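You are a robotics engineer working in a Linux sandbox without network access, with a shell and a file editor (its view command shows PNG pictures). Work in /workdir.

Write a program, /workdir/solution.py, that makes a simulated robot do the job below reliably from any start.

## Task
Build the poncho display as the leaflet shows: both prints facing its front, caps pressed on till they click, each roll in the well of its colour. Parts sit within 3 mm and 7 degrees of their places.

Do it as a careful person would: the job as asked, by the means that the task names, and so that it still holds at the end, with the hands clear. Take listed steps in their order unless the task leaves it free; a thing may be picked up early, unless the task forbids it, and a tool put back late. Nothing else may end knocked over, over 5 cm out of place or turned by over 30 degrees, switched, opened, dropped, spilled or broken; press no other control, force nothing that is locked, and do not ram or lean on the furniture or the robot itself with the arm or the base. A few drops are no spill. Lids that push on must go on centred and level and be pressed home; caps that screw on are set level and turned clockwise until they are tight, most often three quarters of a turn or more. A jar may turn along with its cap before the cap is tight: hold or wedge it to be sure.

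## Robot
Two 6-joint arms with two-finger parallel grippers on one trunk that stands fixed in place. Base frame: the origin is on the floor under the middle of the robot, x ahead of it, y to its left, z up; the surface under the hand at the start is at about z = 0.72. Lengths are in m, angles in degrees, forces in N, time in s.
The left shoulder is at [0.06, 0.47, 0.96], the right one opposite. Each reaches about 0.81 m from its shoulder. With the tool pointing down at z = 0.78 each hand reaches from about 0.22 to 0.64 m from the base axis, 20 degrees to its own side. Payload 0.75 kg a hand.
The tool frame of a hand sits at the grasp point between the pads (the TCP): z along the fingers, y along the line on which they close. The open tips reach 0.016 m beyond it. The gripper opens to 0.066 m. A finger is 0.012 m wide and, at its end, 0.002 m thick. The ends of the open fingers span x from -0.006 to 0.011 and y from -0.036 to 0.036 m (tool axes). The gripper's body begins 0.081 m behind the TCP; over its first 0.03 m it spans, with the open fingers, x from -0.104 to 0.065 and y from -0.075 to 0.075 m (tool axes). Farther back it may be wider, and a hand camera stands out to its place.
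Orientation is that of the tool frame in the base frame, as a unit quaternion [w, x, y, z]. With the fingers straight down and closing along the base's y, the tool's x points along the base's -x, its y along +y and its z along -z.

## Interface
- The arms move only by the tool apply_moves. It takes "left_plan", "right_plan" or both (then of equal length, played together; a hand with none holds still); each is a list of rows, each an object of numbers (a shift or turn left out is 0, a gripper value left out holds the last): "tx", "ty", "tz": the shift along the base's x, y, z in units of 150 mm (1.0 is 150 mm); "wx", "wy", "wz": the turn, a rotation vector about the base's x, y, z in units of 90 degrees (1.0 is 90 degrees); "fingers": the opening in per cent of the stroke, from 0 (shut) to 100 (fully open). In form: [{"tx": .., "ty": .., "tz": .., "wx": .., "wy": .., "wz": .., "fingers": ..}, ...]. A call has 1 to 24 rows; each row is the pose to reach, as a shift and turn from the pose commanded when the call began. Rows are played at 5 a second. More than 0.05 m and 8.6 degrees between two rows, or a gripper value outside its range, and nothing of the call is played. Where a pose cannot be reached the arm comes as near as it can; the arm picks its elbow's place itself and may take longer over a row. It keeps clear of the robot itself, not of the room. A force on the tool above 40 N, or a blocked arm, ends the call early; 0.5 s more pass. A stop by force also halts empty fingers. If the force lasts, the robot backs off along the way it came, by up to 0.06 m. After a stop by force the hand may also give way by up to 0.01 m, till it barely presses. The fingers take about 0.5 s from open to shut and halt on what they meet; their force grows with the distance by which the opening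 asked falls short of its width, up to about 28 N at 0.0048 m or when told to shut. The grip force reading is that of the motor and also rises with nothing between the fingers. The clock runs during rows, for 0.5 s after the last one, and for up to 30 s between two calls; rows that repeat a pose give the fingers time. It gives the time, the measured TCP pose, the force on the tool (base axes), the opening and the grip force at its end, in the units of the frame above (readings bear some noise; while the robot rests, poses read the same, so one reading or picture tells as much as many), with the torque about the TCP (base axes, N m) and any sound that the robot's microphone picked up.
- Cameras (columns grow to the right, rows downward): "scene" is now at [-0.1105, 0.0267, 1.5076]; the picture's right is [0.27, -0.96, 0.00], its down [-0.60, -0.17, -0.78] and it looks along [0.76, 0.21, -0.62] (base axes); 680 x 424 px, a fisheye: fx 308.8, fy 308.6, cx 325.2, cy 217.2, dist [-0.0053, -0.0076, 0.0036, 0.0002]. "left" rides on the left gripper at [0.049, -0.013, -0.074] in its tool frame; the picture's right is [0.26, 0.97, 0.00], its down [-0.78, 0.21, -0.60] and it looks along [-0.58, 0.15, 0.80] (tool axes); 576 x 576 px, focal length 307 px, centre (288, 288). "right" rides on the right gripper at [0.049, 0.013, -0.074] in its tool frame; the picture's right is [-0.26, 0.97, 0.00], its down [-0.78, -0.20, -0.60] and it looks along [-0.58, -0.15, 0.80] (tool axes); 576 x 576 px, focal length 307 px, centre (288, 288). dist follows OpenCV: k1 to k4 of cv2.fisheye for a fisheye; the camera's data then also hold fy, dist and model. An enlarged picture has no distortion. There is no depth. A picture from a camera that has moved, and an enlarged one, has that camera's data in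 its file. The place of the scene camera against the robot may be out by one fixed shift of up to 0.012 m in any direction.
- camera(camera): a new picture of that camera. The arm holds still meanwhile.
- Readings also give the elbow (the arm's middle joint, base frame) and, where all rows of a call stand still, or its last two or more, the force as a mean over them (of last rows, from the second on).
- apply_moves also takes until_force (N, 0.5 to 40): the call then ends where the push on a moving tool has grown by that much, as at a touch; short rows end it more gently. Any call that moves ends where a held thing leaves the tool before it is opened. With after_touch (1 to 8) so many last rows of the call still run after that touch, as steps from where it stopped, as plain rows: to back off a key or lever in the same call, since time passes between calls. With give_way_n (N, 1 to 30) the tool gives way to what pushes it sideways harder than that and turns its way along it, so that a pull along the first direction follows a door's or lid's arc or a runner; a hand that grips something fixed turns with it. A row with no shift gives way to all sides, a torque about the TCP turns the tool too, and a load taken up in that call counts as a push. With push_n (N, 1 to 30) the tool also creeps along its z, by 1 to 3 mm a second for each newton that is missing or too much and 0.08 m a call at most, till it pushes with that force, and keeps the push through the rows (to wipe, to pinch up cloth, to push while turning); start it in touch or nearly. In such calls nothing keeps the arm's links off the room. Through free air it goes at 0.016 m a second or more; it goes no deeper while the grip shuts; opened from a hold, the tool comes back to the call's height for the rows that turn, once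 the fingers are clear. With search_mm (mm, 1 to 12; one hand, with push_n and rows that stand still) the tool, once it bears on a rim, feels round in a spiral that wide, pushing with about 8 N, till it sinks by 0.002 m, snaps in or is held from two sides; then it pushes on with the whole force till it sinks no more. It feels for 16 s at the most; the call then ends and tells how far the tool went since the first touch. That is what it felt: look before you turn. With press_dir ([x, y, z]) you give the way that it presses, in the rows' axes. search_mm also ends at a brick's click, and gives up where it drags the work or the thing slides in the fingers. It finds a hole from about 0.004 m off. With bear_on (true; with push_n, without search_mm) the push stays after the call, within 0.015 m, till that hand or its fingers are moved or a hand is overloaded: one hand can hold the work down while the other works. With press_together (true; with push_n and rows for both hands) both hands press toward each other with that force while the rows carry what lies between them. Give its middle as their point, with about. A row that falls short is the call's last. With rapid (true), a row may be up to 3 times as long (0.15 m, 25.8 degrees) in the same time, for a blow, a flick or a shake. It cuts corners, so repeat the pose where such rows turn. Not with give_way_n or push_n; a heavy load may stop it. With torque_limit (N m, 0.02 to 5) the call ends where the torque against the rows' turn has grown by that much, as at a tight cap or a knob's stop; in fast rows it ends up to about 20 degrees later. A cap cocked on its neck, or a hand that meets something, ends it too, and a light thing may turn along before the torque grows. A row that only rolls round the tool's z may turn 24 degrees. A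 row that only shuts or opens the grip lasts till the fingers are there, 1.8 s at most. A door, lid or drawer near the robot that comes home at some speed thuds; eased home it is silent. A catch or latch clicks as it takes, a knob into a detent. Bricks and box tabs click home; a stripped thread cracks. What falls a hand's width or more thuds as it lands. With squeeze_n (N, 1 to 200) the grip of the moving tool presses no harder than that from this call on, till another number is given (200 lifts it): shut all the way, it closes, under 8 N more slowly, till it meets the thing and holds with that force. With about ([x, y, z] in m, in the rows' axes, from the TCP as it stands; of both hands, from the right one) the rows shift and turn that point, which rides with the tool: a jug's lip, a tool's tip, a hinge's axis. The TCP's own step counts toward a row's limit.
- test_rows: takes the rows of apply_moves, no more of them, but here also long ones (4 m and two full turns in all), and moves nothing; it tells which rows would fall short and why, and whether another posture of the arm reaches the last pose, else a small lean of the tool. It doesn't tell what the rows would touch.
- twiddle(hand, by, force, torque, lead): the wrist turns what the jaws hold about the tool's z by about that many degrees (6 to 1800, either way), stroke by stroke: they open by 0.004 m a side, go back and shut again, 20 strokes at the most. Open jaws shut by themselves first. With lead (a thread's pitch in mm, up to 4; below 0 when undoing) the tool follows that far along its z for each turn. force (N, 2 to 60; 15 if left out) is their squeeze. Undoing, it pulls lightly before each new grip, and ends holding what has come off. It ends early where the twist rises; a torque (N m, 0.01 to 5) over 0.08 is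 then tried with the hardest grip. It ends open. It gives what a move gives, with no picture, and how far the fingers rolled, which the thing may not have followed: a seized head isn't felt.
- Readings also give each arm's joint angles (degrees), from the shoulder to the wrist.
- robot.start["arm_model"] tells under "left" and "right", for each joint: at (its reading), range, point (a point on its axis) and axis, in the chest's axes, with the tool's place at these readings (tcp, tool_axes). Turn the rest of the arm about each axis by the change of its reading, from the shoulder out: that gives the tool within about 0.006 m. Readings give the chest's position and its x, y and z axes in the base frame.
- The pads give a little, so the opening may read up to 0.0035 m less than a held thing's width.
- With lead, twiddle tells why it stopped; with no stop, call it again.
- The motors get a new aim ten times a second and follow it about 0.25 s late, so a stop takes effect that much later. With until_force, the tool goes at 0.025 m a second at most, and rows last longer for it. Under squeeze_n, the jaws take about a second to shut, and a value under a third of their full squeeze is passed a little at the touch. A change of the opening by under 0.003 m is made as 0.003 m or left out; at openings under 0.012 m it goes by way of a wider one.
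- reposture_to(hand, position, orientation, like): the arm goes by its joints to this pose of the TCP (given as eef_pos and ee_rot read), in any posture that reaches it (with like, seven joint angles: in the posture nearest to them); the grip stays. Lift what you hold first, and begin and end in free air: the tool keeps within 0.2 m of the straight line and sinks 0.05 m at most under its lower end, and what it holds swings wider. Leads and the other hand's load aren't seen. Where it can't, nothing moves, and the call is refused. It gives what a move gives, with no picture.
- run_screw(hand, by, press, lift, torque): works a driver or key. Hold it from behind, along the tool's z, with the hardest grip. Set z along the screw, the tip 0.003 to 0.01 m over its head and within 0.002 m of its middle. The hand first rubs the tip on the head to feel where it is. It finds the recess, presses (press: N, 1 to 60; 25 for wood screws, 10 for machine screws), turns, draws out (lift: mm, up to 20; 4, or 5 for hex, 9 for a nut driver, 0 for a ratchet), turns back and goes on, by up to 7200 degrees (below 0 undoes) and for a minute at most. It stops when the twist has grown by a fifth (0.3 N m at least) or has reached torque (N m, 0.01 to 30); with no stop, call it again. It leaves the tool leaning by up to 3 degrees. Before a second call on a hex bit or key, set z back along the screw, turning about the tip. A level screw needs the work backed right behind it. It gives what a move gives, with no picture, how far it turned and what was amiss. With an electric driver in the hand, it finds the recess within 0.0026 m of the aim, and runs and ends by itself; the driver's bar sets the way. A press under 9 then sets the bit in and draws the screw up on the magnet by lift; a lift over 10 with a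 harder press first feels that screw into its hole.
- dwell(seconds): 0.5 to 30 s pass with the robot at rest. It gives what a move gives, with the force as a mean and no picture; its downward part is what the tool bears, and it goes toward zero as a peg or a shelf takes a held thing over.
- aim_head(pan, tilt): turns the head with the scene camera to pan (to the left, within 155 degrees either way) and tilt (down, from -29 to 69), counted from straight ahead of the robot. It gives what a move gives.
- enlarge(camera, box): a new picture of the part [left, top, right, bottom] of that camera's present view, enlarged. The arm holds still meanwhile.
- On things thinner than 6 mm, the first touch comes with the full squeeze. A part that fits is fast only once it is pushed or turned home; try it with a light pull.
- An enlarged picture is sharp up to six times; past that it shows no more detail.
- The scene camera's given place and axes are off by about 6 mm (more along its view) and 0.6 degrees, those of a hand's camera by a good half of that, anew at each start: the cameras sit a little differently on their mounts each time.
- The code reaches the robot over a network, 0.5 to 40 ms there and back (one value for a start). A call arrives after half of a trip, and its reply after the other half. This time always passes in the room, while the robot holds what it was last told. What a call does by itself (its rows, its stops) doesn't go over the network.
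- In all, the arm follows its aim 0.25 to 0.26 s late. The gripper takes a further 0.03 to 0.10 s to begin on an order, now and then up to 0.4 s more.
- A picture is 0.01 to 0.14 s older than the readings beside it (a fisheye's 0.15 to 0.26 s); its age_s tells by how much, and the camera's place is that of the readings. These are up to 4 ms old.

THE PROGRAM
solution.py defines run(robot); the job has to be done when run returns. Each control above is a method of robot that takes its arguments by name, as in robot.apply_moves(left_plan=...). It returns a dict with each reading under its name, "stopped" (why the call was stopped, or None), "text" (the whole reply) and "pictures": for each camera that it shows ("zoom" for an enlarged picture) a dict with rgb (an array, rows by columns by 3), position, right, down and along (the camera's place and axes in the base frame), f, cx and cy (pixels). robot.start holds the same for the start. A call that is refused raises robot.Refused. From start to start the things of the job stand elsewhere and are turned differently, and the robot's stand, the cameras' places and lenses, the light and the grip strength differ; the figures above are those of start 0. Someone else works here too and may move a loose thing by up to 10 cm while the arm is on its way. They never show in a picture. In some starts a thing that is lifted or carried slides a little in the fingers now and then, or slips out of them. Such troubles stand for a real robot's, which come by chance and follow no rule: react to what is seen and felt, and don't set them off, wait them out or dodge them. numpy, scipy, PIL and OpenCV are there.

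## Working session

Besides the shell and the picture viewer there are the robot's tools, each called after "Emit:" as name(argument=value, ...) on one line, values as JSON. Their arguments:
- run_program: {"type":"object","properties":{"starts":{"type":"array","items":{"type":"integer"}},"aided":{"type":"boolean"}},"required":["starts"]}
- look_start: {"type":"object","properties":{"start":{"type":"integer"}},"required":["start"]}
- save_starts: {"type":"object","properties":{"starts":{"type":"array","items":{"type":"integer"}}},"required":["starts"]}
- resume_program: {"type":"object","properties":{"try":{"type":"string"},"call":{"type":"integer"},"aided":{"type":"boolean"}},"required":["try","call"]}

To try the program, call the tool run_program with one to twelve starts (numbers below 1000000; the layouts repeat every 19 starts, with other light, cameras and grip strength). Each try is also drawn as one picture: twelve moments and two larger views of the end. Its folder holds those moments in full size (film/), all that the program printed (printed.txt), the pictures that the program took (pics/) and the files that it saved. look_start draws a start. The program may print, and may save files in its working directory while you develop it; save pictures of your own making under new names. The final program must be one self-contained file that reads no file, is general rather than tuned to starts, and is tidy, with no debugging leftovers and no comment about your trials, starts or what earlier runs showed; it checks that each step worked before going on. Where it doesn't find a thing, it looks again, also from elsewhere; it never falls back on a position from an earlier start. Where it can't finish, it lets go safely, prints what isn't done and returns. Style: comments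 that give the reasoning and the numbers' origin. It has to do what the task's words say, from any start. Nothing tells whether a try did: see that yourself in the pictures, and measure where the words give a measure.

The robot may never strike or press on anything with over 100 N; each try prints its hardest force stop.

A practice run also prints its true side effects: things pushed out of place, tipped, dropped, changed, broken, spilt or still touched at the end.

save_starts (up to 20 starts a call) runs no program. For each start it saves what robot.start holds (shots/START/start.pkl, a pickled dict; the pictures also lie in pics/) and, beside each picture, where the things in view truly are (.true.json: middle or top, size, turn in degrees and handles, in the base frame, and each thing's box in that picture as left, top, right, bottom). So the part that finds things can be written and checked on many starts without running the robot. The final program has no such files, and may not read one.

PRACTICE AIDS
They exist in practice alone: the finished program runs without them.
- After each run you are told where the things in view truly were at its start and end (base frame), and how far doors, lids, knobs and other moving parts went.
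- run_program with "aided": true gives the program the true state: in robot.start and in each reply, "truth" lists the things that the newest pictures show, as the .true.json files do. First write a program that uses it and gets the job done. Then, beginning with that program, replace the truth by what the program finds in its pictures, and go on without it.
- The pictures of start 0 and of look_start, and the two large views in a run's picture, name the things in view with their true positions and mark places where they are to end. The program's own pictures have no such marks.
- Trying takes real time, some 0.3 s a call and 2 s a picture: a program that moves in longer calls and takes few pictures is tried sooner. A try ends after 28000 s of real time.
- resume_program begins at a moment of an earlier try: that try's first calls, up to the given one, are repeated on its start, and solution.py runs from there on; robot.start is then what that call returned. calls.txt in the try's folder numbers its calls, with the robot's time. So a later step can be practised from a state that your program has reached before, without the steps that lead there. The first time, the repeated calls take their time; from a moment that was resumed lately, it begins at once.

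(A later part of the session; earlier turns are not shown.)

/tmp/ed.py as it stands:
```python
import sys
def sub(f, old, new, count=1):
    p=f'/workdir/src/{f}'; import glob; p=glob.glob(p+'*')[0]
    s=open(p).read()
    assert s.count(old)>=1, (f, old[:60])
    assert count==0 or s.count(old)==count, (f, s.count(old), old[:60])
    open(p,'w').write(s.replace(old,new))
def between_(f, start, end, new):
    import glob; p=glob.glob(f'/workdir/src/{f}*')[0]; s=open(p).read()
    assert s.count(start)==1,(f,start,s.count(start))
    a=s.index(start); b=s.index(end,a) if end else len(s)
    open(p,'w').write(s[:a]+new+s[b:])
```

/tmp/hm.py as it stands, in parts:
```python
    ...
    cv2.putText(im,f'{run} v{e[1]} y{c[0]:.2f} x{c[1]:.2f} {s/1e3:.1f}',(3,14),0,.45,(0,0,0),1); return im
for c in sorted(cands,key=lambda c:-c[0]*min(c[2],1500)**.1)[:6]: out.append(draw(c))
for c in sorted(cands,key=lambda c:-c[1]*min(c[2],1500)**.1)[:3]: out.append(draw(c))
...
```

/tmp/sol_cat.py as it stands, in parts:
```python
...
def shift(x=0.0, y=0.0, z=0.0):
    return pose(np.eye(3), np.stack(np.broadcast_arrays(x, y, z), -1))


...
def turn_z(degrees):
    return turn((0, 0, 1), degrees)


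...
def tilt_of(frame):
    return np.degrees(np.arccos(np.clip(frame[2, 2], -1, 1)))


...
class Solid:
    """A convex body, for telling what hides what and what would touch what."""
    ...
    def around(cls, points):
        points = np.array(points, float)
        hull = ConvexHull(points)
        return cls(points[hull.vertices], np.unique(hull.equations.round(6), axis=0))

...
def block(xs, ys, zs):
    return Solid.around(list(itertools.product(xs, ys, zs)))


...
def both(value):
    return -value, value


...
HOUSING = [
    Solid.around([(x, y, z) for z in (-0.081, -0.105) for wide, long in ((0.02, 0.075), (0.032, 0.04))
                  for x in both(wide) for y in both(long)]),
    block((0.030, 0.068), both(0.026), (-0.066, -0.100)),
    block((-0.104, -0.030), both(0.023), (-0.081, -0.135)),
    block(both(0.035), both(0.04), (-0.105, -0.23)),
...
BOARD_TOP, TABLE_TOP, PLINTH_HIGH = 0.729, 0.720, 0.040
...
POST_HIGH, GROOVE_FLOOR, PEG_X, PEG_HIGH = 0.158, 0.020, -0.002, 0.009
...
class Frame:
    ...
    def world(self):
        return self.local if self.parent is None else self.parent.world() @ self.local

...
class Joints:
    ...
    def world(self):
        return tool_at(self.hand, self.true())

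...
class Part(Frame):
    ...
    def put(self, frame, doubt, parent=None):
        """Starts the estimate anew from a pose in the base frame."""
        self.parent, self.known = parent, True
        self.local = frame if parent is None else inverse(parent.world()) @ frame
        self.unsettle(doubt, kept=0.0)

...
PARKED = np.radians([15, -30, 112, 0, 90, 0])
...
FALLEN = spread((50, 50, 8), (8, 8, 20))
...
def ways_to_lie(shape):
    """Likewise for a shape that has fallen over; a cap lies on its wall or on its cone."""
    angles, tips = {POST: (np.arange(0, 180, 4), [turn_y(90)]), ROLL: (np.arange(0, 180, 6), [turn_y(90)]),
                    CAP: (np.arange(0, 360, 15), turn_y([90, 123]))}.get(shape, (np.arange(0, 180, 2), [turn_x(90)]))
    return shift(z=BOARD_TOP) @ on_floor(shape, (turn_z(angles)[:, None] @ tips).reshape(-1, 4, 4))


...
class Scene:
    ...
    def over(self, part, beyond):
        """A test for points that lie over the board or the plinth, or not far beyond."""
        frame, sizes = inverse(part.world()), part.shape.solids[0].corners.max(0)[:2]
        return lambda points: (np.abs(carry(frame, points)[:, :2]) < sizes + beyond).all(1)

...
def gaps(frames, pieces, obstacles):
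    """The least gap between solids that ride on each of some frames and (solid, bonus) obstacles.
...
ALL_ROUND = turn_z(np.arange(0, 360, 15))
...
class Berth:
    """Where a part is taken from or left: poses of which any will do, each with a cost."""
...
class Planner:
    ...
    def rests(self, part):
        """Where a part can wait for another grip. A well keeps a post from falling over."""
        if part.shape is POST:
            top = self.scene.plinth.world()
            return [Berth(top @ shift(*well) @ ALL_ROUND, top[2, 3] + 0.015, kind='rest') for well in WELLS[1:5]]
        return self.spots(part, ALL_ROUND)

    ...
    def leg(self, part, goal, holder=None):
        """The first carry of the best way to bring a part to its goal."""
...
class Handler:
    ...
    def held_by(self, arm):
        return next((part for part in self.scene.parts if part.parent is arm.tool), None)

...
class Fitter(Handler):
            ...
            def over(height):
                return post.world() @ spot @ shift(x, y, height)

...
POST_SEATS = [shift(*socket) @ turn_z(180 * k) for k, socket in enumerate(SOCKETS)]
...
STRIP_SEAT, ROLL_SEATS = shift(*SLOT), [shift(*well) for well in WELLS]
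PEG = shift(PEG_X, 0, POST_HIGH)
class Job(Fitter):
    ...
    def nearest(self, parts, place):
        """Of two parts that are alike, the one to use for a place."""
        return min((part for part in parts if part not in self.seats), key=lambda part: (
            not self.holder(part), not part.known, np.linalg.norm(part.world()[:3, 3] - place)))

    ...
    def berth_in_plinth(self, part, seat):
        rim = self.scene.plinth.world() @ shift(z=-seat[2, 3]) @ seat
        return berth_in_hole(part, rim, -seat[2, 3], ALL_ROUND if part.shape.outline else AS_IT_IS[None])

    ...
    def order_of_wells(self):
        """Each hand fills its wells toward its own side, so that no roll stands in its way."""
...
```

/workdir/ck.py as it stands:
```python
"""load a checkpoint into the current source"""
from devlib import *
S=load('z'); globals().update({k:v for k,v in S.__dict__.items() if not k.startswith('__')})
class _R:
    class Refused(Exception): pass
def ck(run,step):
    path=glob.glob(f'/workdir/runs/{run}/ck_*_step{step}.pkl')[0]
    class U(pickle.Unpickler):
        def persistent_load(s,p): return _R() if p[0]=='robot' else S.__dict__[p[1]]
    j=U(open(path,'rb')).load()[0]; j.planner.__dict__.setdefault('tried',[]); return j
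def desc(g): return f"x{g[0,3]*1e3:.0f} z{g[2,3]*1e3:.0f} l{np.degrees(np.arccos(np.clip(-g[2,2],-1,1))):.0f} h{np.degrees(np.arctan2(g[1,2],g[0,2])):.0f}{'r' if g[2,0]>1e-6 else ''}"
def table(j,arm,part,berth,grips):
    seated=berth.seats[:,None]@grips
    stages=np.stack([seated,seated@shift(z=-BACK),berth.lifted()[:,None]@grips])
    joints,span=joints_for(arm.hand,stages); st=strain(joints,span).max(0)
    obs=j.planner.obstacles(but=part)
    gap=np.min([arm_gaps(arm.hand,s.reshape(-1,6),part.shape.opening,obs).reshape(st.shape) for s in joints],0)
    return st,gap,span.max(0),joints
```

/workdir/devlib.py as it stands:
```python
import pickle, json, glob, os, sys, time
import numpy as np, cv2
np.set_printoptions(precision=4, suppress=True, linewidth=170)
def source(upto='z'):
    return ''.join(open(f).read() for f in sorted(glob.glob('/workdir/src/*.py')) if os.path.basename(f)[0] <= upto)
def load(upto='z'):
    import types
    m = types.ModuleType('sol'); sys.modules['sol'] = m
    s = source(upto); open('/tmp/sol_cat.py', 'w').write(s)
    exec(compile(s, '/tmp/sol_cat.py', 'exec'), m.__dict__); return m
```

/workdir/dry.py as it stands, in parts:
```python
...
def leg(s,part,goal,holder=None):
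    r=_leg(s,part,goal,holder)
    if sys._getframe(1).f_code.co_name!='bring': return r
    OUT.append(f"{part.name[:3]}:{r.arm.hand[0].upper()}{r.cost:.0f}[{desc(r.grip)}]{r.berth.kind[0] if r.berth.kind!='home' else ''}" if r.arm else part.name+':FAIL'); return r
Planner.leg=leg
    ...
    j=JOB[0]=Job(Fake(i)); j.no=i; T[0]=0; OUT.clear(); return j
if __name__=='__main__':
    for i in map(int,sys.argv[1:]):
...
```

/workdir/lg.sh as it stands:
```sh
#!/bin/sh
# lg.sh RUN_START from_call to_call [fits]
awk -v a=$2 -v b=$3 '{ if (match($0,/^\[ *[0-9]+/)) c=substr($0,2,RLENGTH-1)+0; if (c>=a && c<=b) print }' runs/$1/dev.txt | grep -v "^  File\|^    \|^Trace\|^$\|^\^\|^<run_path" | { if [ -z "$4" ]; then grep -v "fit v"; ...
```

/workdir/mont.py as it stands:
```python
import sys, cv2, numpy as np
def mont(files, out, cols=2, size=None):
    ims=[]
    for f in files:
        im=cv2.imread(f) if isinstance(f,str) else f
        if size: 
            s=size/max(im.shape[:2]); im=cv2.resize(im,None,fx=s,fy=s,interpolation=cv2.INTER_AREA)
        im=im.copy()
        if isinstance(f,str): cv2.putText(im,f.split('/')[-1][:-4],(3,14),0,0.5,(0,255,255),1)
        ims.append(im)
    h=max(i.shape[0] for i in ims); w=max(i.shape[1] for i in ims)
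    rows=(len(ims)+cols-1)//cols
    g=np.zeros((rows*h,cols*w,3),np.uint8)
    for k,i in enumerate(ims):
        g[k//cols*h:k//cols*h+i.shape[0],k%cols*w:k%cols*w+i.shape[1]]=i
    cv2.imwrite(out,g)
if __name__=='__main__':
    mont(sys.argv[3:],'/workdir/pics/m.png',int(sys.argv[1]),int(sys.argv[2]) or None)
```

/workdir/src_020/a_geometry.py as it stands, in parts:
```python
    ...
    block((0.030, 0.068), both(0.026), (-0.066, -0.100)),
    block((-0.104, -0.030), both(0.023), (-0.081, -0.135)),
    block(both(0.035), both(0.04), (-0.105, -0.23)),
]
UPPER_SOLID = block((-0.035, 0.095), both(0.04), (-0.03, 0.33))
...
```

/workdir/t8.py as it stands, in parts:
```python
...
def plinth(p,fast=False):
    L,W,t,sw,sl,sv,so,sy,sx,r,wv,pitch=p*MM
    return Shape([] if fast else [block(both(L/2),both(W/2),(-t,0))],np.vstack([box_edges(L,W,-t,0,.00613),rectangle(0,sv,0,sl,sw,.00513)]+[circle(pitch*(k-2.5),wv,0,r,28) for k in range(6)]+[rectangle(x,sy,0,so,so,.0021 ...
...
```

View /workdir/pics/m.png

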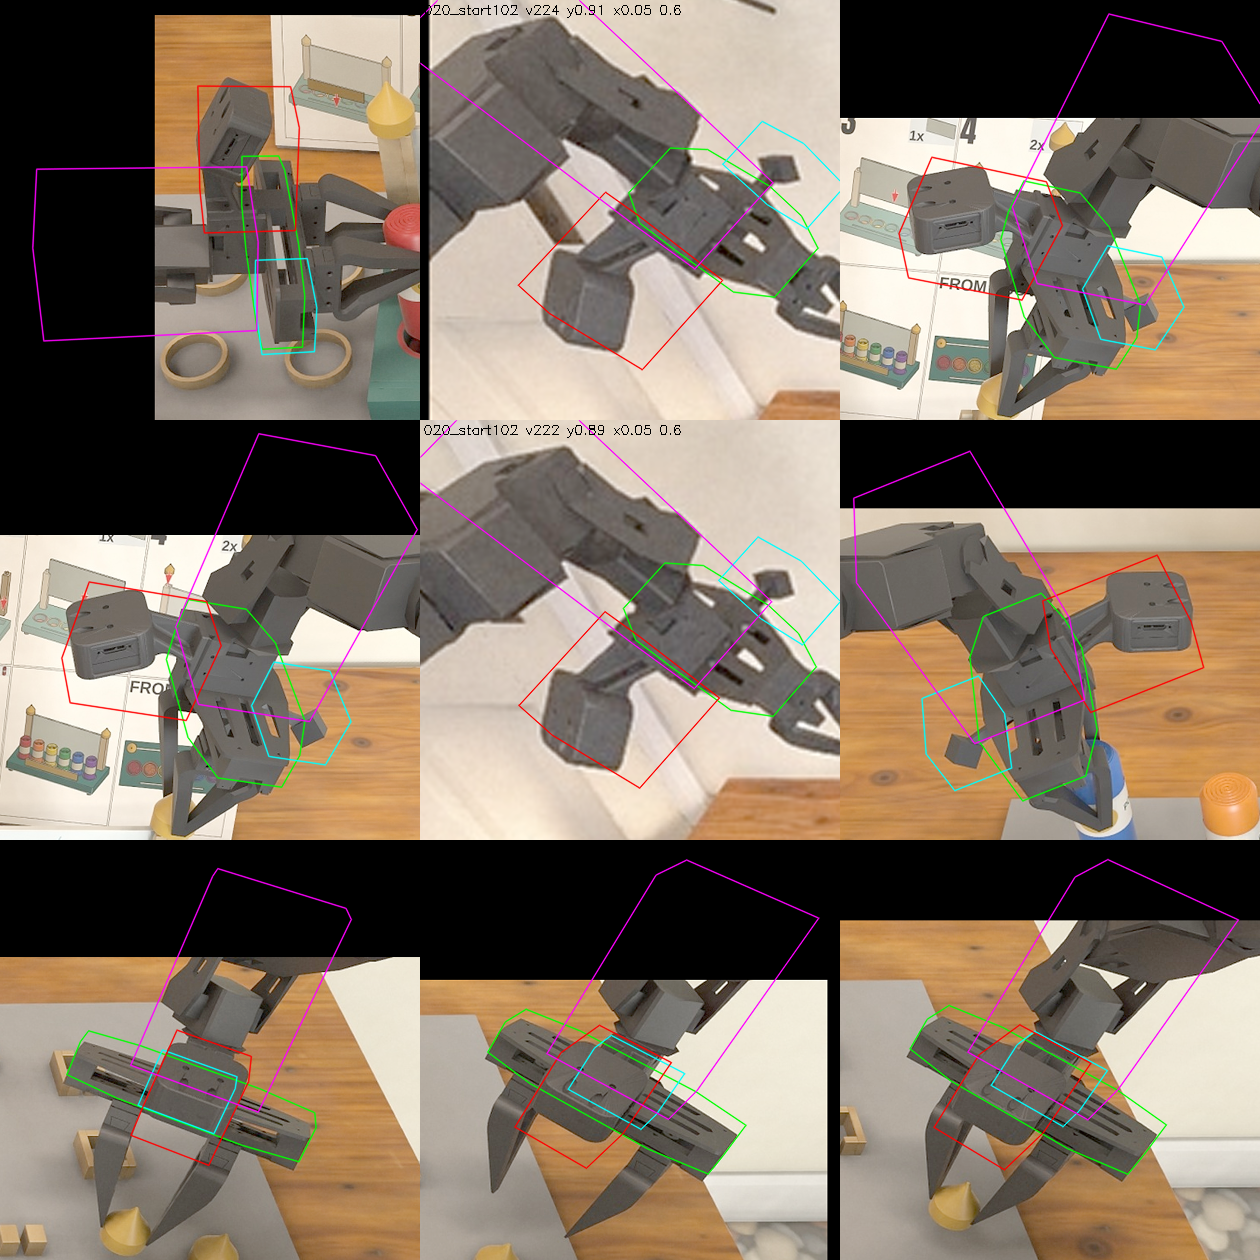

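```bash
cd /workdir && python3 - <<'E'
import sys; sys.path.insert(0,'/tmp')
from ed import *
sub('a',"""    block((-0.104, -0.030), both(0.023), (-0.081, -0.135)),
    block(both(0.035), both(0.04), (-0.105, -0.23)),
""","""    Solid.around([(x, y, z) for x, z in ((-0.104, -0.091), (-0.114, -0.118), (-0.075, -0.138), (-0.03, -0.138),
                                         (-0.03, -0.095)) for y in both(0.024)]),
    block(both(0.038), both(0.04), (-0.105, -0.23)),
""")
E
sed -i 's/^for c in sorted(cands,key=lambda c:-c\[1\].*$//; s/\[:6\]: out/[:9]: out/' /tmp/hm.py; python3 /tmp/hm.py 020_start46 020_start88 020_start103 020_start113 020_start99 020_start71; ./lg.sh 020_start46 214 228 f; ./lg.sh 020_start99 219 226 f;  ./lg.sh 020_start103 210 217 f; ./lg.sh 020_start109 244 254 f
```

```text
301
[214 348s] r move 2.1s to [0.548,-0.115,0.932] err [0.3 -0.4 -0.9] w=20.3 F=[15.5,5.4,-5.4]
[216 348s] fit v89 s plinth n=421 share=0.96 d=[-0.1 0.1 0.1 0. -0. -0. ] 0.1s
[216 348s] fit v88 r plinth n=188 share=0.87 d=[0.6 0.1 0.1 -0. 0.1 0.1] 0.0s
[216 348s] CONFIRM plinth 110
[216 348s] fit v88 r sign n=173 share=0.99 d=[-0. 0. -0.1 -0.2 0.9 -0.2] 0.2s
[216 348s] fit v89 s sign n=156 share=0.80 d=[-0. -0.6 0.2 -0.3 -1. 0.1] 0.1s
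[216 348s] CONFIRM sign 132
[216 348s] SITS sign True [0. -0.5 0.1 -0.4 -0. -0. ]
[216 348s] CHECKPOINT step8 cpu 75
[216 348s] STEP 9 fit_cap [0]
[217 348s] fit v90 s plinth n=425 share=0.70 d=[0.1 -0.1 -0. 0. 0. -0. ] 0.0s
[217 348s] fit v90 s orange roll n=136 share=0.48 d=[-0.1 -0. -0.1 0.1 0. -0. ] 0.0s
[217 348s] fit v90 s purple roll n=140 share=0.48 d=[-0.2 -0. -0.2 0. -0. -0. ] 0.0s
[217 348s] SITS cap False [416.8 -150.3 -178.2 0.1 0.1 89. ]
[217 348s] LEG cap cost 11.0 right rest [x-1 z19 lean0 head119] -> [x1 z20 lean10 head0]
[219 359s] r move 10.6s to [0.403,-0.273,0.798] err [-0.3 -0.3 0.4] w=54.3 F=[3.4,1.7,-6.4]
[221 359s] fit v92 s cap n=90 share=0.00 d=[0. 0. 0. -0. 0. 0.] 0.1s
[221 359s] fit v91 r cap n=64 share=0.00 d=[0. 0. 0. 0. 0. 0.] 0.1s
[221 359s] fit v92 s cap n=90 share=0.00 d=[0. 0. 0. 0. 0. 0.] 0.1s
[221 359s] fit v91 r cap n=64 share=0.00 d=[0. 0. 0. 0. 0. 0.] 0.1s
[221 359s] CONFIRM cap -77
[221 359s] LOSE cap at [0.405,-0.275,0.729] yaw 0 tilt 0
[221 359s] TROUBLE Traceback (most recent call last):
[222 360s] GRIP right 66 -> 65.9
[223 362s] r move 2.0s to [0.403,-0.273,0.834] err [0.8 -0.3 0.6] w=65.9 F=[3.8,1.8,-7.4]
[224 362s] fit v93 s plinth n=425 share=0.70 d=[0.1 -0.1 -0. 0. 0. -0. ] 0.0s
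[224 362s] fit v93 s orange roll n=136 share=0.48 d=[-0.1 -0. -0.1 0.1 0.1 -0. ] 0.0s
[224 362s] fit v93 s purple roll n=140 share=0.48 d=[-0.2 -0. -0.2 0. -0. -0. ] 0.0s
[225 368s] r move 5.3s to [0.279,-0.411,1.094] err [-0.7 -0.8 -0.4] w=65.9 F=[6.9,2.5,4.6]
[226 368s] fit v94 s cap n=90 share=0.00 d=[0. 0. 0. 0. 0. -0.] 0.1s
[226 368s] fit v94 s cap n=90 share=0.00 d=[0. 0. 0. -0. -0. 0.] 0.2s
[226 368s] CONFIRM cap -45
[228 368s] fit v96 s cap n=88 share=0.95 d=[1.1 -1.1 -0.1 0. 0.1 0. ] 0.1s
[228 368s] fit v96 s cap n=88 share=0.95 d=[-3.3 -0.1 -0.2 0. 0.1 0. ] 0.0s
[228 368s] fit v96 s cap n=88 share=0.94 d=[5.5 -3.9 0. 0. 0.1 -0. ] 0.0s
[228 368s] fit v96 s cap n=88 share=0.96 d=[-5.3 14.7 -0.4 0. 0.1 0. ] 0.1s
[228 368s] fit v96 s cap n=88 share=0.95 d=[-0.2 0.1 -0.1 0. 0.1 0. ] 0.0s
[228 368s] FIND cap at [0.46,-0.346,0.729] yaw 0 tilt 0
[228 368s] SITS cap False [488.6 -96.3 -178.2 0. 0. 89. ]
[228 368s] LEG cap cost 11.4 right rest [x4 z19 lean10 head-165 rolled] -> [x1 z20 lean10 head0]
[219 345s] fit v90 s plinth n=448 share=0.94 d=[-0. -0.2 0.1 0. -0. 0. ] 0.1s
[219 345s] fit v89 r plinth n=228 share=0.91 d=[0.3 0.3 0.6 -0.1 0.1 0.1] 0.1s
[219 345s] CONFIRM plinth 122
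[219 345s] fit v90 s sign n=152 share=0.91 d=[-0. -0.2 -4.3 -2.3 0. -0.1] 0.2s
[219 345s] fit v89 r sign n=115 share=0.98 d=[0. -0.8 4.1 1.9 0. -0. ] 0.1s
[219 345s] CONFIRM sign 118
[219 345s] SITS sign True [-0. -0.8 -0.1 -0.4 0. -0.1]
[219 345s] CHECKPOINT step8 cpu 72
[219 345s] STEP 9 fit_cap [0]
[220 345s] fit v91 s plinth n=432 share=0.75 d=[0. -0.1 -0. 0. 0. -0. ] 0.0s
[220 345s] SITS cap False [458.5 -146.7 -179.4 0.2 0.1 88.7]
[220 345s] LEG cap cost 7.3 right rest [x-1 z20 lean10 head135] -> [x-0 z21 lean20 head0]
[222 356s] r move 10.9s to [0.405,-0.329,0.799] err [-0.3 -0.5 -0.1] w=54.1 F=[3.1,0.1,3.6]
[224 356s] fit v93 s cap n=89 share=0.07 d=[-1.6 -2. -0. -0. -0.3 -0. ] 0.1s
[224 356s] fit v92 r cap n=74 share=0.00 d=[0. 0. 0. 0. -0. 0.] 0.1s
[224 356s] fit v93 s cap n=89 share=0.06 d=[1.8 3.2 -0. 0.3 0.4 -0. ] 0.1s
[224 356s] fit v92 r cap n=74 share=0.00 d=[0. 0. 0. 0. -0. 0.] 0.1s
[224 356s] CONFIRM cap -76
[224 356s] LOSE cap at [0.399,-0.324,0.729] yaw -0 tilt 0
[224 356s] TROUBLE Traceback (most recent call last):
[225 358s] GRIP right 66 -> 66.0
[226 360s] r move 1.9s to [0.408,-0.334,0.833] err [-0.9 0.4 -0.5] w=66.0 F=[-1.6,0.1,-7.2]
[211 334s] fit v87 s plinth n=422 share=0.90 d=[-0.3 0.4 0.1 0.1 -0. -0.1] 0.1s
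[211 334s] fit v86 r plinth n=176 share=0.86 d=[1.4 0.7 0.1 -0. 0.1 0.1] 0.1s
[211 334s] CONFIRM plinth 85
[211 334s] fit v86 r sign n=181 share=0.99 d=[-0. 0.5 -0.7 -0.1 1. -0.1] 0.1s
[211 334s] fit v87 s sign n=154 share=0.87 d=[-0. 0.1 0.5 -0. -0.9 0.1] 0.1s
[211 334s] CONFIRM sign 140
[211 334s] SITS sign True [0. 0.6 -0.2 -0.1 0.1 -0. ]
[211 334s] CHECKPOINT step8 cpu 68
[211 334s] STEP 9 fit_cap [0]
[212 334s] fit v88 s plinth n=426 share=0.70 d=[0.1 -0. 0. 0. -0. 0. ] 0.0s
[212 334s] SITS cap False [420.3 -148.6 -176.9 -0.4 0.5 89.5]
[212 334s] LEG cap cost 7.5 right rest [x0 z20 lean10 head-75] -> [x-0 z21 lean20 head0]
[213 341s] r move 6.5s to [0.402,-0.268,0.799] err [-0.5 -1. 1.2] w=54.2 F=[6.0,3.1,-4.0]
[215 341s] fit v89 r cap n=75 share=0.00 d=[0. 0. 0. -0. 0. -0.] 0.1s
[215 341s] fit v90 s cap n=56 share=0.03 d=[-0.1 -3.6 0. 0.2 0.1 0. ] 0.1s
[215 341s] fit v89 r cap n=75 share=0.00 d=[0. 0. 0. 0. -0. 0.] 0.1s
[215 341s] fit v90 s cap n=49 share=0.04 d=[16. 7. 0.1 -0.2 0.3 -0. ] 0.1s
[215 341s] CONFIRM cap -64
[215 341s] LOSE cap at [0.404,-0.275,0.729] yaw 0 tilt 0
[215 341s] TROUBLE Traceback (most recent call last):
[216 343s] GRIP right 66 -> 66.1
[217 345s] r move 2.0s to [0.401,-0.263,0.835] err [-0.1 -0.8 -0.8] w=66.1 F=[1.5,0.4,-7.3]
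[244 388s] GRIP right 54 -> 53.9
[245 390s] r move 2.2s to [0.359,-0.07,0.796] err [1.7 -0.9 -0.9] w=53.9 F=[2.7,4.0,-6.7]
[247 390s] fit v100 r cap n=64 share=0.95 d=[1.1 -0.3 0.5 0.3 0.1 0. ] 0.1s
[247 390s] fit v101 s cap n=59 share=0.91 d=[-0.7 0.4 -0.1 -0.2 0.1 0. ] 0.1s
[247 390s] CONFIRM cap 53
[247 390s] LEG cap cost 3.7 left home [x1 z22 lean30 head-120]
[248 396s] r move 5.1s to [0.279,-0.411,1.094] err [-0.3 1.3 0.6] w=53.9 F=[7.6,2.6,3.6]
[249 401s] l move 5.2s to [0.331,-0.057,0.794] err [0.9 -3.4 2.1] w=53.9 F=[-0.4,1.0,2.0]
[251 401s] fit v102 l cap n=86 share=0.04 d=[0.9 2.9 -0.3 -0. 0. 0. ] 0.2s
[251 401s] fit v103 s cap n=0 share=0.00 d=[0. 0. 0. 0. 0. 0.] 0.0s
[251 401s] fit v102 l cap n=86 share=0.10 d=[-20. 3.6 0.4 0.1 2.3 -0. ] 0.1s
[251 401s] fit v103 s cap n=0 share=0.00 d=[0. 0. 0. 0. 0. 0.] 0.0s
[251 401s] CONFIRM cap -39
[251 401s] LOSE cap at [0.354,-0.071,0.729] yaw 90 tilt 0
[251 401s] TROUBLE Traceback (most recent call last):
[252 402s] GRIP left 66 -> 66.1
[253 404s] l move 1.9s to [0.317,-0.051,0.826] err [-0.4 -0.3 -0.4] w=66.1 F=[4.5,-13.5,-6.0]
```

View /workdir/pics/m.png

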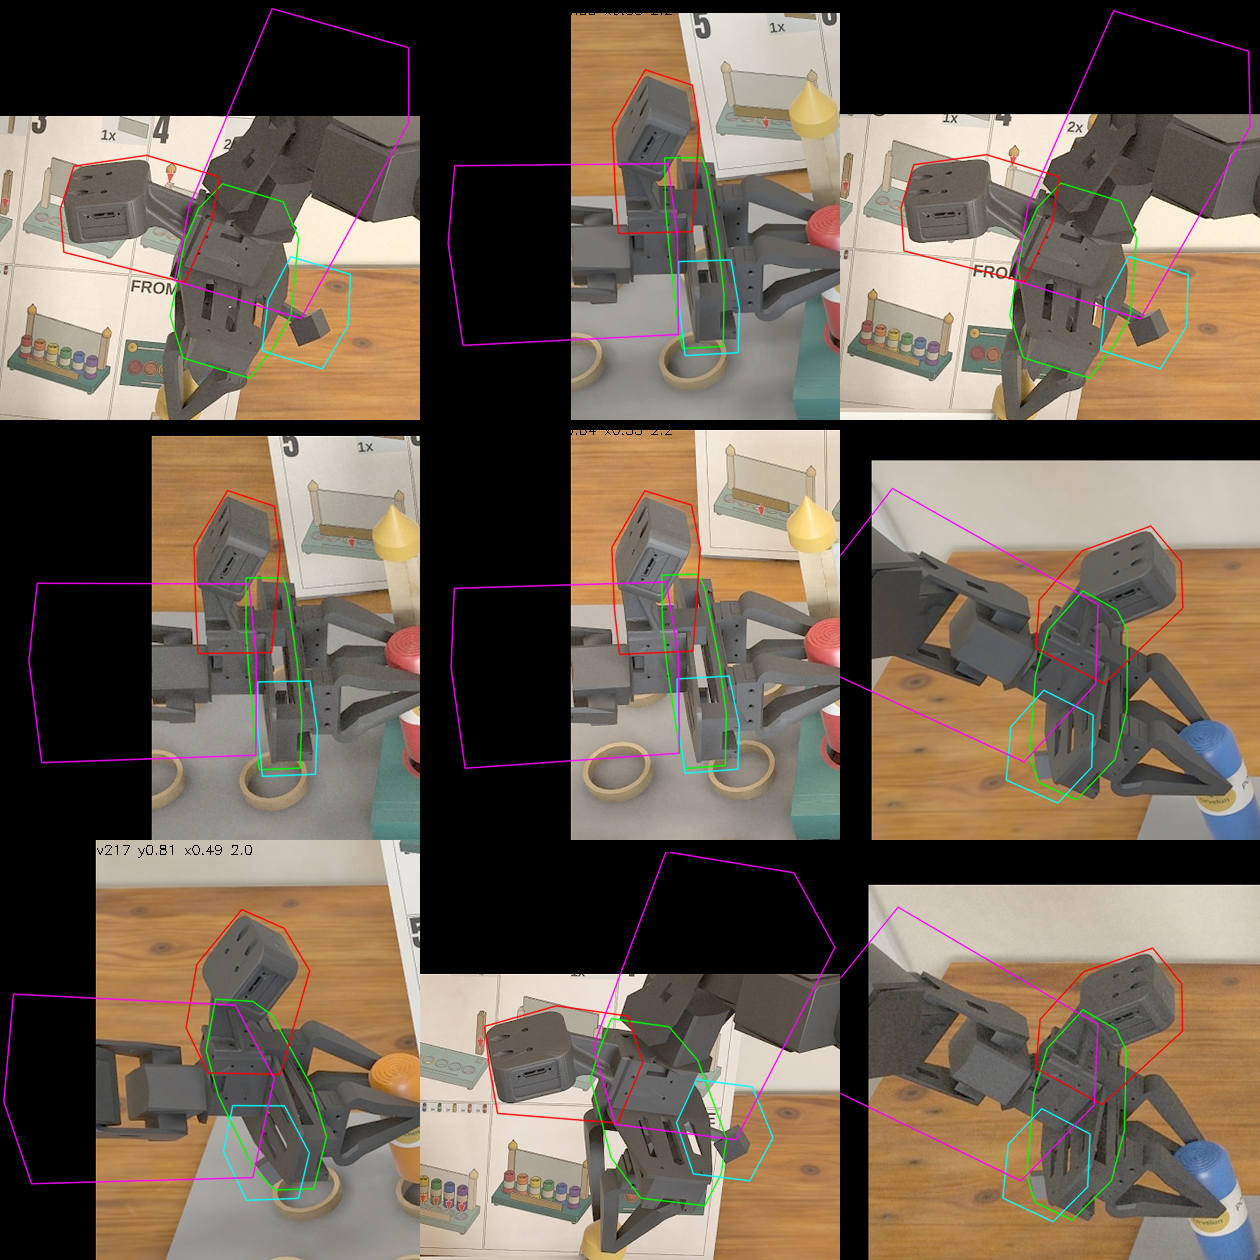

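```bash
cd /workdir
cat > drop.py <<'E'
"""plan rate for fallen parts: drop.py kind n [seed]"""
from ck import *
RUNS=['020_start%d'%k for k in (71,80,88,94,46,102)]+[os.path.basename(d) for d in sorted(glob.glob('runs/019_start*'))]
def cases(kind,n,seed=0):
    rng=np.random.default_rng(seed); k=0
    while k<n:
        run=RUNS[rng.integers(len(RUNS))]
        step={'post':rng.integers(5,7),'cap':rng.integers(8,10),'roll':rng.integers(12,18)}[kind]
        try: j=ck(run,step)
        except Exception: continue
        sc=j.scene; pl=sc.plinth.world()
        for a in sc.arms: a.joints.reading=PARKED.copy()
        if any(j.held_by(a) for a in sc.arms) or not all(p.known for p in sc.parts): continue
        if kind=='roll':
            todo=[w for w in j.order_of_wells() if j.rolls[w] not in j.seats]
            if not todo: continue
            part=j.rolls[todo[0]]; goal=j.berth_in_plinth(part,ROLL_SEATS[todo[0]])
        elif kind=='post':
            free=[s for s in POST_SEATS if not any(np.allclose(s,t) for t in j.seats.values())]
            if not free: continue
            part=j.nearest(sc.posts,(pl@free[0])[:3,3]); goal=j.berth_in_plinth(part,free[0])
        else:
            if len([p for p in sc.posts if p in j.seats])<2 or all(c in j.seats for c in sc.caps): continue
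            post=[p for p in sc.posts if not any(c.parent is p for c in sc.caps)][0]; top=post.world()@PEG
            part=j.nearest(sc.caps,top[:3,3]); goal=Berth(top@ALL_ROUND,top[2,3]+PEG_HIGH+.014)
        a,b=part.world()[:2,3],goal.seats[0][:2,3]; rests=ways_to_lie(part.shape)
        things=[(s,0) for s,_ in j.planner.things(but=part)]
        for _ in range(200):
            xy=a+(b-a)*rng.random()**2+rng.normal(0,.045,2); F=shift(*xy)@turn_z(180*rng.integers(2))@rests[rng.integers(len(rests))]
            if kind=='post': F=F@turn_z(90*rng.integers(4))
            on=sc.over(sc.plinth,0)(np.array([[*xy,0]]))[0]
            if on: F=shift(z=PLINTH_HIGH+.0003)@F
            if gaps(F[None],part.shape.solids,things)[0]>0: break
        else: continue
        how='on' if on else 'free'
        if kind=='roll' and not on and rng.random()<.6:
            d=np.cross(F[:3,2],(0,0,1))*rng.choice((-1,1)); Fs=shift(*(np.arange(0,.12,.001)[:,None]*d).T)@F; g=gaps(Fs,part.shape.solids,things)
            if (g<0).any(): F=Fs[max(np.argmax(g<0)-1,0)]; how='touch'
        part.put(F,FALLEN); k+=1
        yield j,part,goal,f'{run} s{step} {how} {F[:3,3].round(3).tolist()} ax {np.degrees(np.arctan2(F[1,2],F[0,2])):.0f} tilt {tilt_of(F):.0f}'
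if __name__=='__main__':
    res=[]
    for j,part,goal,txt in cases(sys.argv[1],int(sys.argv[2]),int(sys.argv[3]) if len(sys.argv)>3 else 0):
        t=time.process_time(); r=j.planner.leg(part,goal); res.append((r.cost,time.process_time()-t,r.berth.kind if r.arm else ''))
        if r.cost>40: print(txt,f'{r.cost:.0f}',flush=True)
    c=np.array([r[0] for r in res]); print(sys.argv[1],'<15',(c<15).mean(),'<40',(c<40).mean(),'finite',np.isfinite(c).mean(),'cpu',np.mean([r[1] for r in res]).round(1),np.max([r[1] for r in res]).round(1),'rest',np.mean([r[2]=='rest' for r in res]))
E
(python3 drop.py roll 50 > /tmp/d1.txt 2>&1 &); python3 drop.py post 40; python3 drop.py cap 40; sleep 5; cat /tmp/d1.txt
```

```text
019_start92 s6 on [0.386, -0.064, 0.78] ax -16 tilt 90 inf
020_start80 s6 free [0.7, -0.429, 0.74] ax 120 tilt 90 inf
019_start92 s5 on [0.361, -0.042, 0.78] ax 4 tilt 90 inf
020_start88 s5 free [0.647, -0.123, 0.74] ax 140 tilt 90 inf
019_start80 s5 on [0.456, 0.127, 0.78] ax -56 tilt 90 inf
020_start88 s5 free [0.447, -0.228, 0.74] ax 12 tilt 90 inf
019_start88 s6 free [0.327, -0.382, 0.74] ax 32 tilt 90 inf
019_start94 s5 free [0.614, -0.014, 0.74] ax -80 tilt 90 inf
020_start94 s6 free [0.634, -0.313, 0.74] ax 164 tilt 90 inf
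020_start88 s5 free [0.617, -0.145, 0.74] ax -140 tilt 90 inf
019_start92 s5 on [0.35, 0.005, 0.78] ax 16 tilt 90 inf
019_start87 s5 free [0.275, -0.166, 0.74] ax -8 tilt 90 inf
019_start55 s5 free [0.235, -0.343, 0.74] ax 32 tilt 90 inf
020_start46 s6 on [0.403, -0.194, 0.78] ax 32 tilt 90 inf
019_start61 s6 free [0.668, -0.292, 0.74] ax 180 tilt 90 inf
post <15 0.55 <40 0.625 finite 0.625 cpu 0.5 0.8 rest 0.4
019_start90 s9 free [0.403, -0.317, 0.749] ax 135 tilt 123 inf
019_start76 s9 free [0.343, -0.32, 0.744] ax 180 tilt 90 inf
019_start61 s9 free [0.453, -0.289, 0.749] ax 180 tilt 123 inf
020_start80 s8 free [0.454, -0.362, 0.749] ax 45 tilt 123 inf
020_start46 s9 free [0.465, -0.271, 0.744] ax 75 tilt 90 inf
019_start90 s8 free [0.401, -0.079, 0.749] ax -60 tilt 123 inf
019_start87 s8 free [0.323, -0.245, 0.749] ax -120 tilt 123 inf
019_start94 s9 free [0.389, -0.369, 0.749] ax 150 tilt 123 inf
020_start71 s9 free [0.387, -0.24, 0.749] ax -105 tilt 123 inf
019_start90 s8 free [0.434, 0.034, 0.749] ax 75 tilt 123 inf
019_start92 s8 free [0.418, -0.244, 0.744] ax 30 tilt 90 inf
020_start46 s8 free [0.439, -0.252, 0.744] ax -165 tilt 90 inf
019_start77 s9 free [0.428, -0.217, 0.749] ax 15 tilt 123 inf
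020_start46 s9 free [0.452, -0.238, 0.749] ax -60 tilt 123 inf
019_start61 s8 free [0.317, -0.226, 0.749] ax 90 tilt 123 inf
020_start71 s9 free [0.442, -0.129, 0.744] ax -60 tilt 90 inf
019_start76 s9 free [0.34, -0.222, 0.744] ax -45 tilt 90 inf
019_start77 s9 free [0.415, -0.202, 0.749] ax -15 tilt 123 inf
019_start76 s8 free [0.298, -0.26, 0.744] ax 30 tilt 90 inf
020_start102 s9 free [0.311, -0.288, 0.749] ax -60 tilt 123 inf
020_start71 s8 free [0.434, 0.008, 0.749] ax 105 tilt 123 inf
019_start94 s9 free [0.511, -0.35, 0.744] ax 105 tilt 90 inf
019_start55 s9 free [0.308, -0.343, 0.749] ax 15 tilt 123 inf
019_start88 s9 free [0.371, -0.412, 0.749] ax -120 tilt 123 inf
019_start94 s8 free [0.428, -0.382, 0.749] ax -120 tilt 123 inf
020_start94 s9 free [0.429, -0.406, 0.749] ax 150 tilt 123 inf
cap <15 0.325 <40 0.35 finite 0.35 cpu 0.3 0.6 rest 0.025
019_start90 s13 on [0.558, -0.135, 0.788] ax 54 tilt 90 inf
020_start80 s15 on [0.473, 0.002, 0.788] ax 72 tilt 90 inf
020_start102 s17 touch [0.29, 0.241, 0.748] ax 12 tilt 90 inf
019_start61 s15 on [0.493, 0.155, 0.788] ax -78 tilt 90 inf
020_start80 s13 free [0.581, 0.348, 0.748] ax -48 tilt 90 inf
```

```bash
cd /workdir && cat /tmp/d1.txt | tail -25; cat src/c_vision.py | sed -n '/^def candidates/,$p'
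```

```text
019_start90 s13 on [0.558, -0.135, 0.788] ax 54 tilt 90 inf
020_start80 s15 on [0.473, 0.002, 0.788] ax 72 tilt 90 inf
020_start102 s17 touch [0.29, 0.241, 0.748] ax 12 tilt 90 inf
019_start61 s15 on [0.493, 0.155, 0.788] ax -78 tilt 90 inf
020_start80 s13 free [0.581, 0.348, 0.748] ax -48 tilt 90 inf
019_start76 s12 touch [0.28, 0.208, 0.748] ax -18 tilt 90 inf
019_start77 s13 touch [0.604, 0.391, 0.748] ax -132 tilt 90 inf
019_start92 s12 touch [0.435, 0.392, 0.748] ax -6 tilt 90 inf
020_start46 s14 free [0.377, 0.134, 0.748] ax 96 tilt 90 inf
019_start90 s14 touch [0.402, 0.148, 0.748] ax 60 tilt 90 inf
020_start88 s13 on [0.449, -0.032, 0.788] ax 90 tilt 90 inf
019_start94 s16 touch [0.683, 0.119, 0.748] ax -102 tilt 90 inf
020_start46 s16 free [0.61, 0.065, 0.748] ax 90 tilt 90 inf
019_start92 s12 touch [0.498, 0.428, 0.748] ax -144 tilt 90 inf
def candidates(view, shape, likeness, rests, allowed):
    """Searches a view for a shape, by its colour and edges, in each of the ways it may rest.

    allowed(points) tells where in the base frame its middle may be. Gives poses, the best first."""
    eye = view.eye.world()
    camera, stride = inverse(eye), 3
    # Its middle lies on or near a pixel of its colour, even where other things hide that spot.
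    near = 7 + int(0.3 * np.ptp(shape.coloured, axis=0).max() * view.focal / max(eye[2, 3] - BOARD_TOP, 0.3))
    rows, columns = np.nonzero(cv2.dilate(likeness, np.ones((near, near)))[::stride, ::stride] > 0.5)
    rays = np.c_[(np.c_[columns, rows] * stride - view.centre) / view.focal, np.ones(len(rows))] @ eye[:3, :3].T
    rays, found = rays[rays[:, 2] < -0.2], []
    for rest in rests:
        middle = carry(rest, shape.coloured).mean(0)
        places = eye[:3, 3] + rays * (middle[2] - eye[2, 3]) / rays[:, 2:]
        places = places[allowed(places)] - middle
        places = places[::len(places) // 4000 + 1]
        moves = (places @ camera[:3, :3].T).astype(np.float32)[:, None]
        probes = carry(camera @ rest, shape.coloured[::len(shape.coloured) // 20 + 1]).astype(np.float32)
        colour = view.read(likeness, view.pixels(moves + probes)).mean(1)
        # Within a tile of 12 cm the shape shows much the same edges.
        tiles = np.where(colour > 0.4, np.floor(places[:, :2] / 0.12 + 50) @ (100, 1), 0)
        for tile in np.unique(tiles[tiles > 0]):
            chosen = np.flatnonzero(tiles == tile)
            chosen = chosen[np.argsort(-colour[chosen])[:400]]
            relative = camera @ shift(*places[chosen[0]]) @ rest
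            edges = visible_edges(view, shape, relative)
            if len(edges) >= 12:
                edges = edges[::len(edges) // 120 + 1]
                points = moves[chosen] - moves[chosen[0]] + carry(relative, edges[:, :3]).astype(np.float32)
                grain = view.read(view.grain(2.0), view.pixels(points))
                score = (grain * doubled(view.trace(relative, edges)[1])).sum(-1).mean(1) + 0.4 * colour[chosen]
                found += [(score[k], shift(*places[chosen[k]]) @ rest) for k in np.argsort(-score)[:40:4]]
    return [frame for _, frame in sorted(found, key=lambda entry: -entry[0])[:400]]


def distinct(frames, points, gap, count):
    """The first few poses that put some points of a shape at least a gap apart."""
    kept = []
    for frame in frames:
        if all(np.linalg.norm(carry(frame, points) - carry(other, points), axis=1).mean() > gap for other in kept):
            kept.append(frame)
            if len(kept) == count:
                break
    return kept
```

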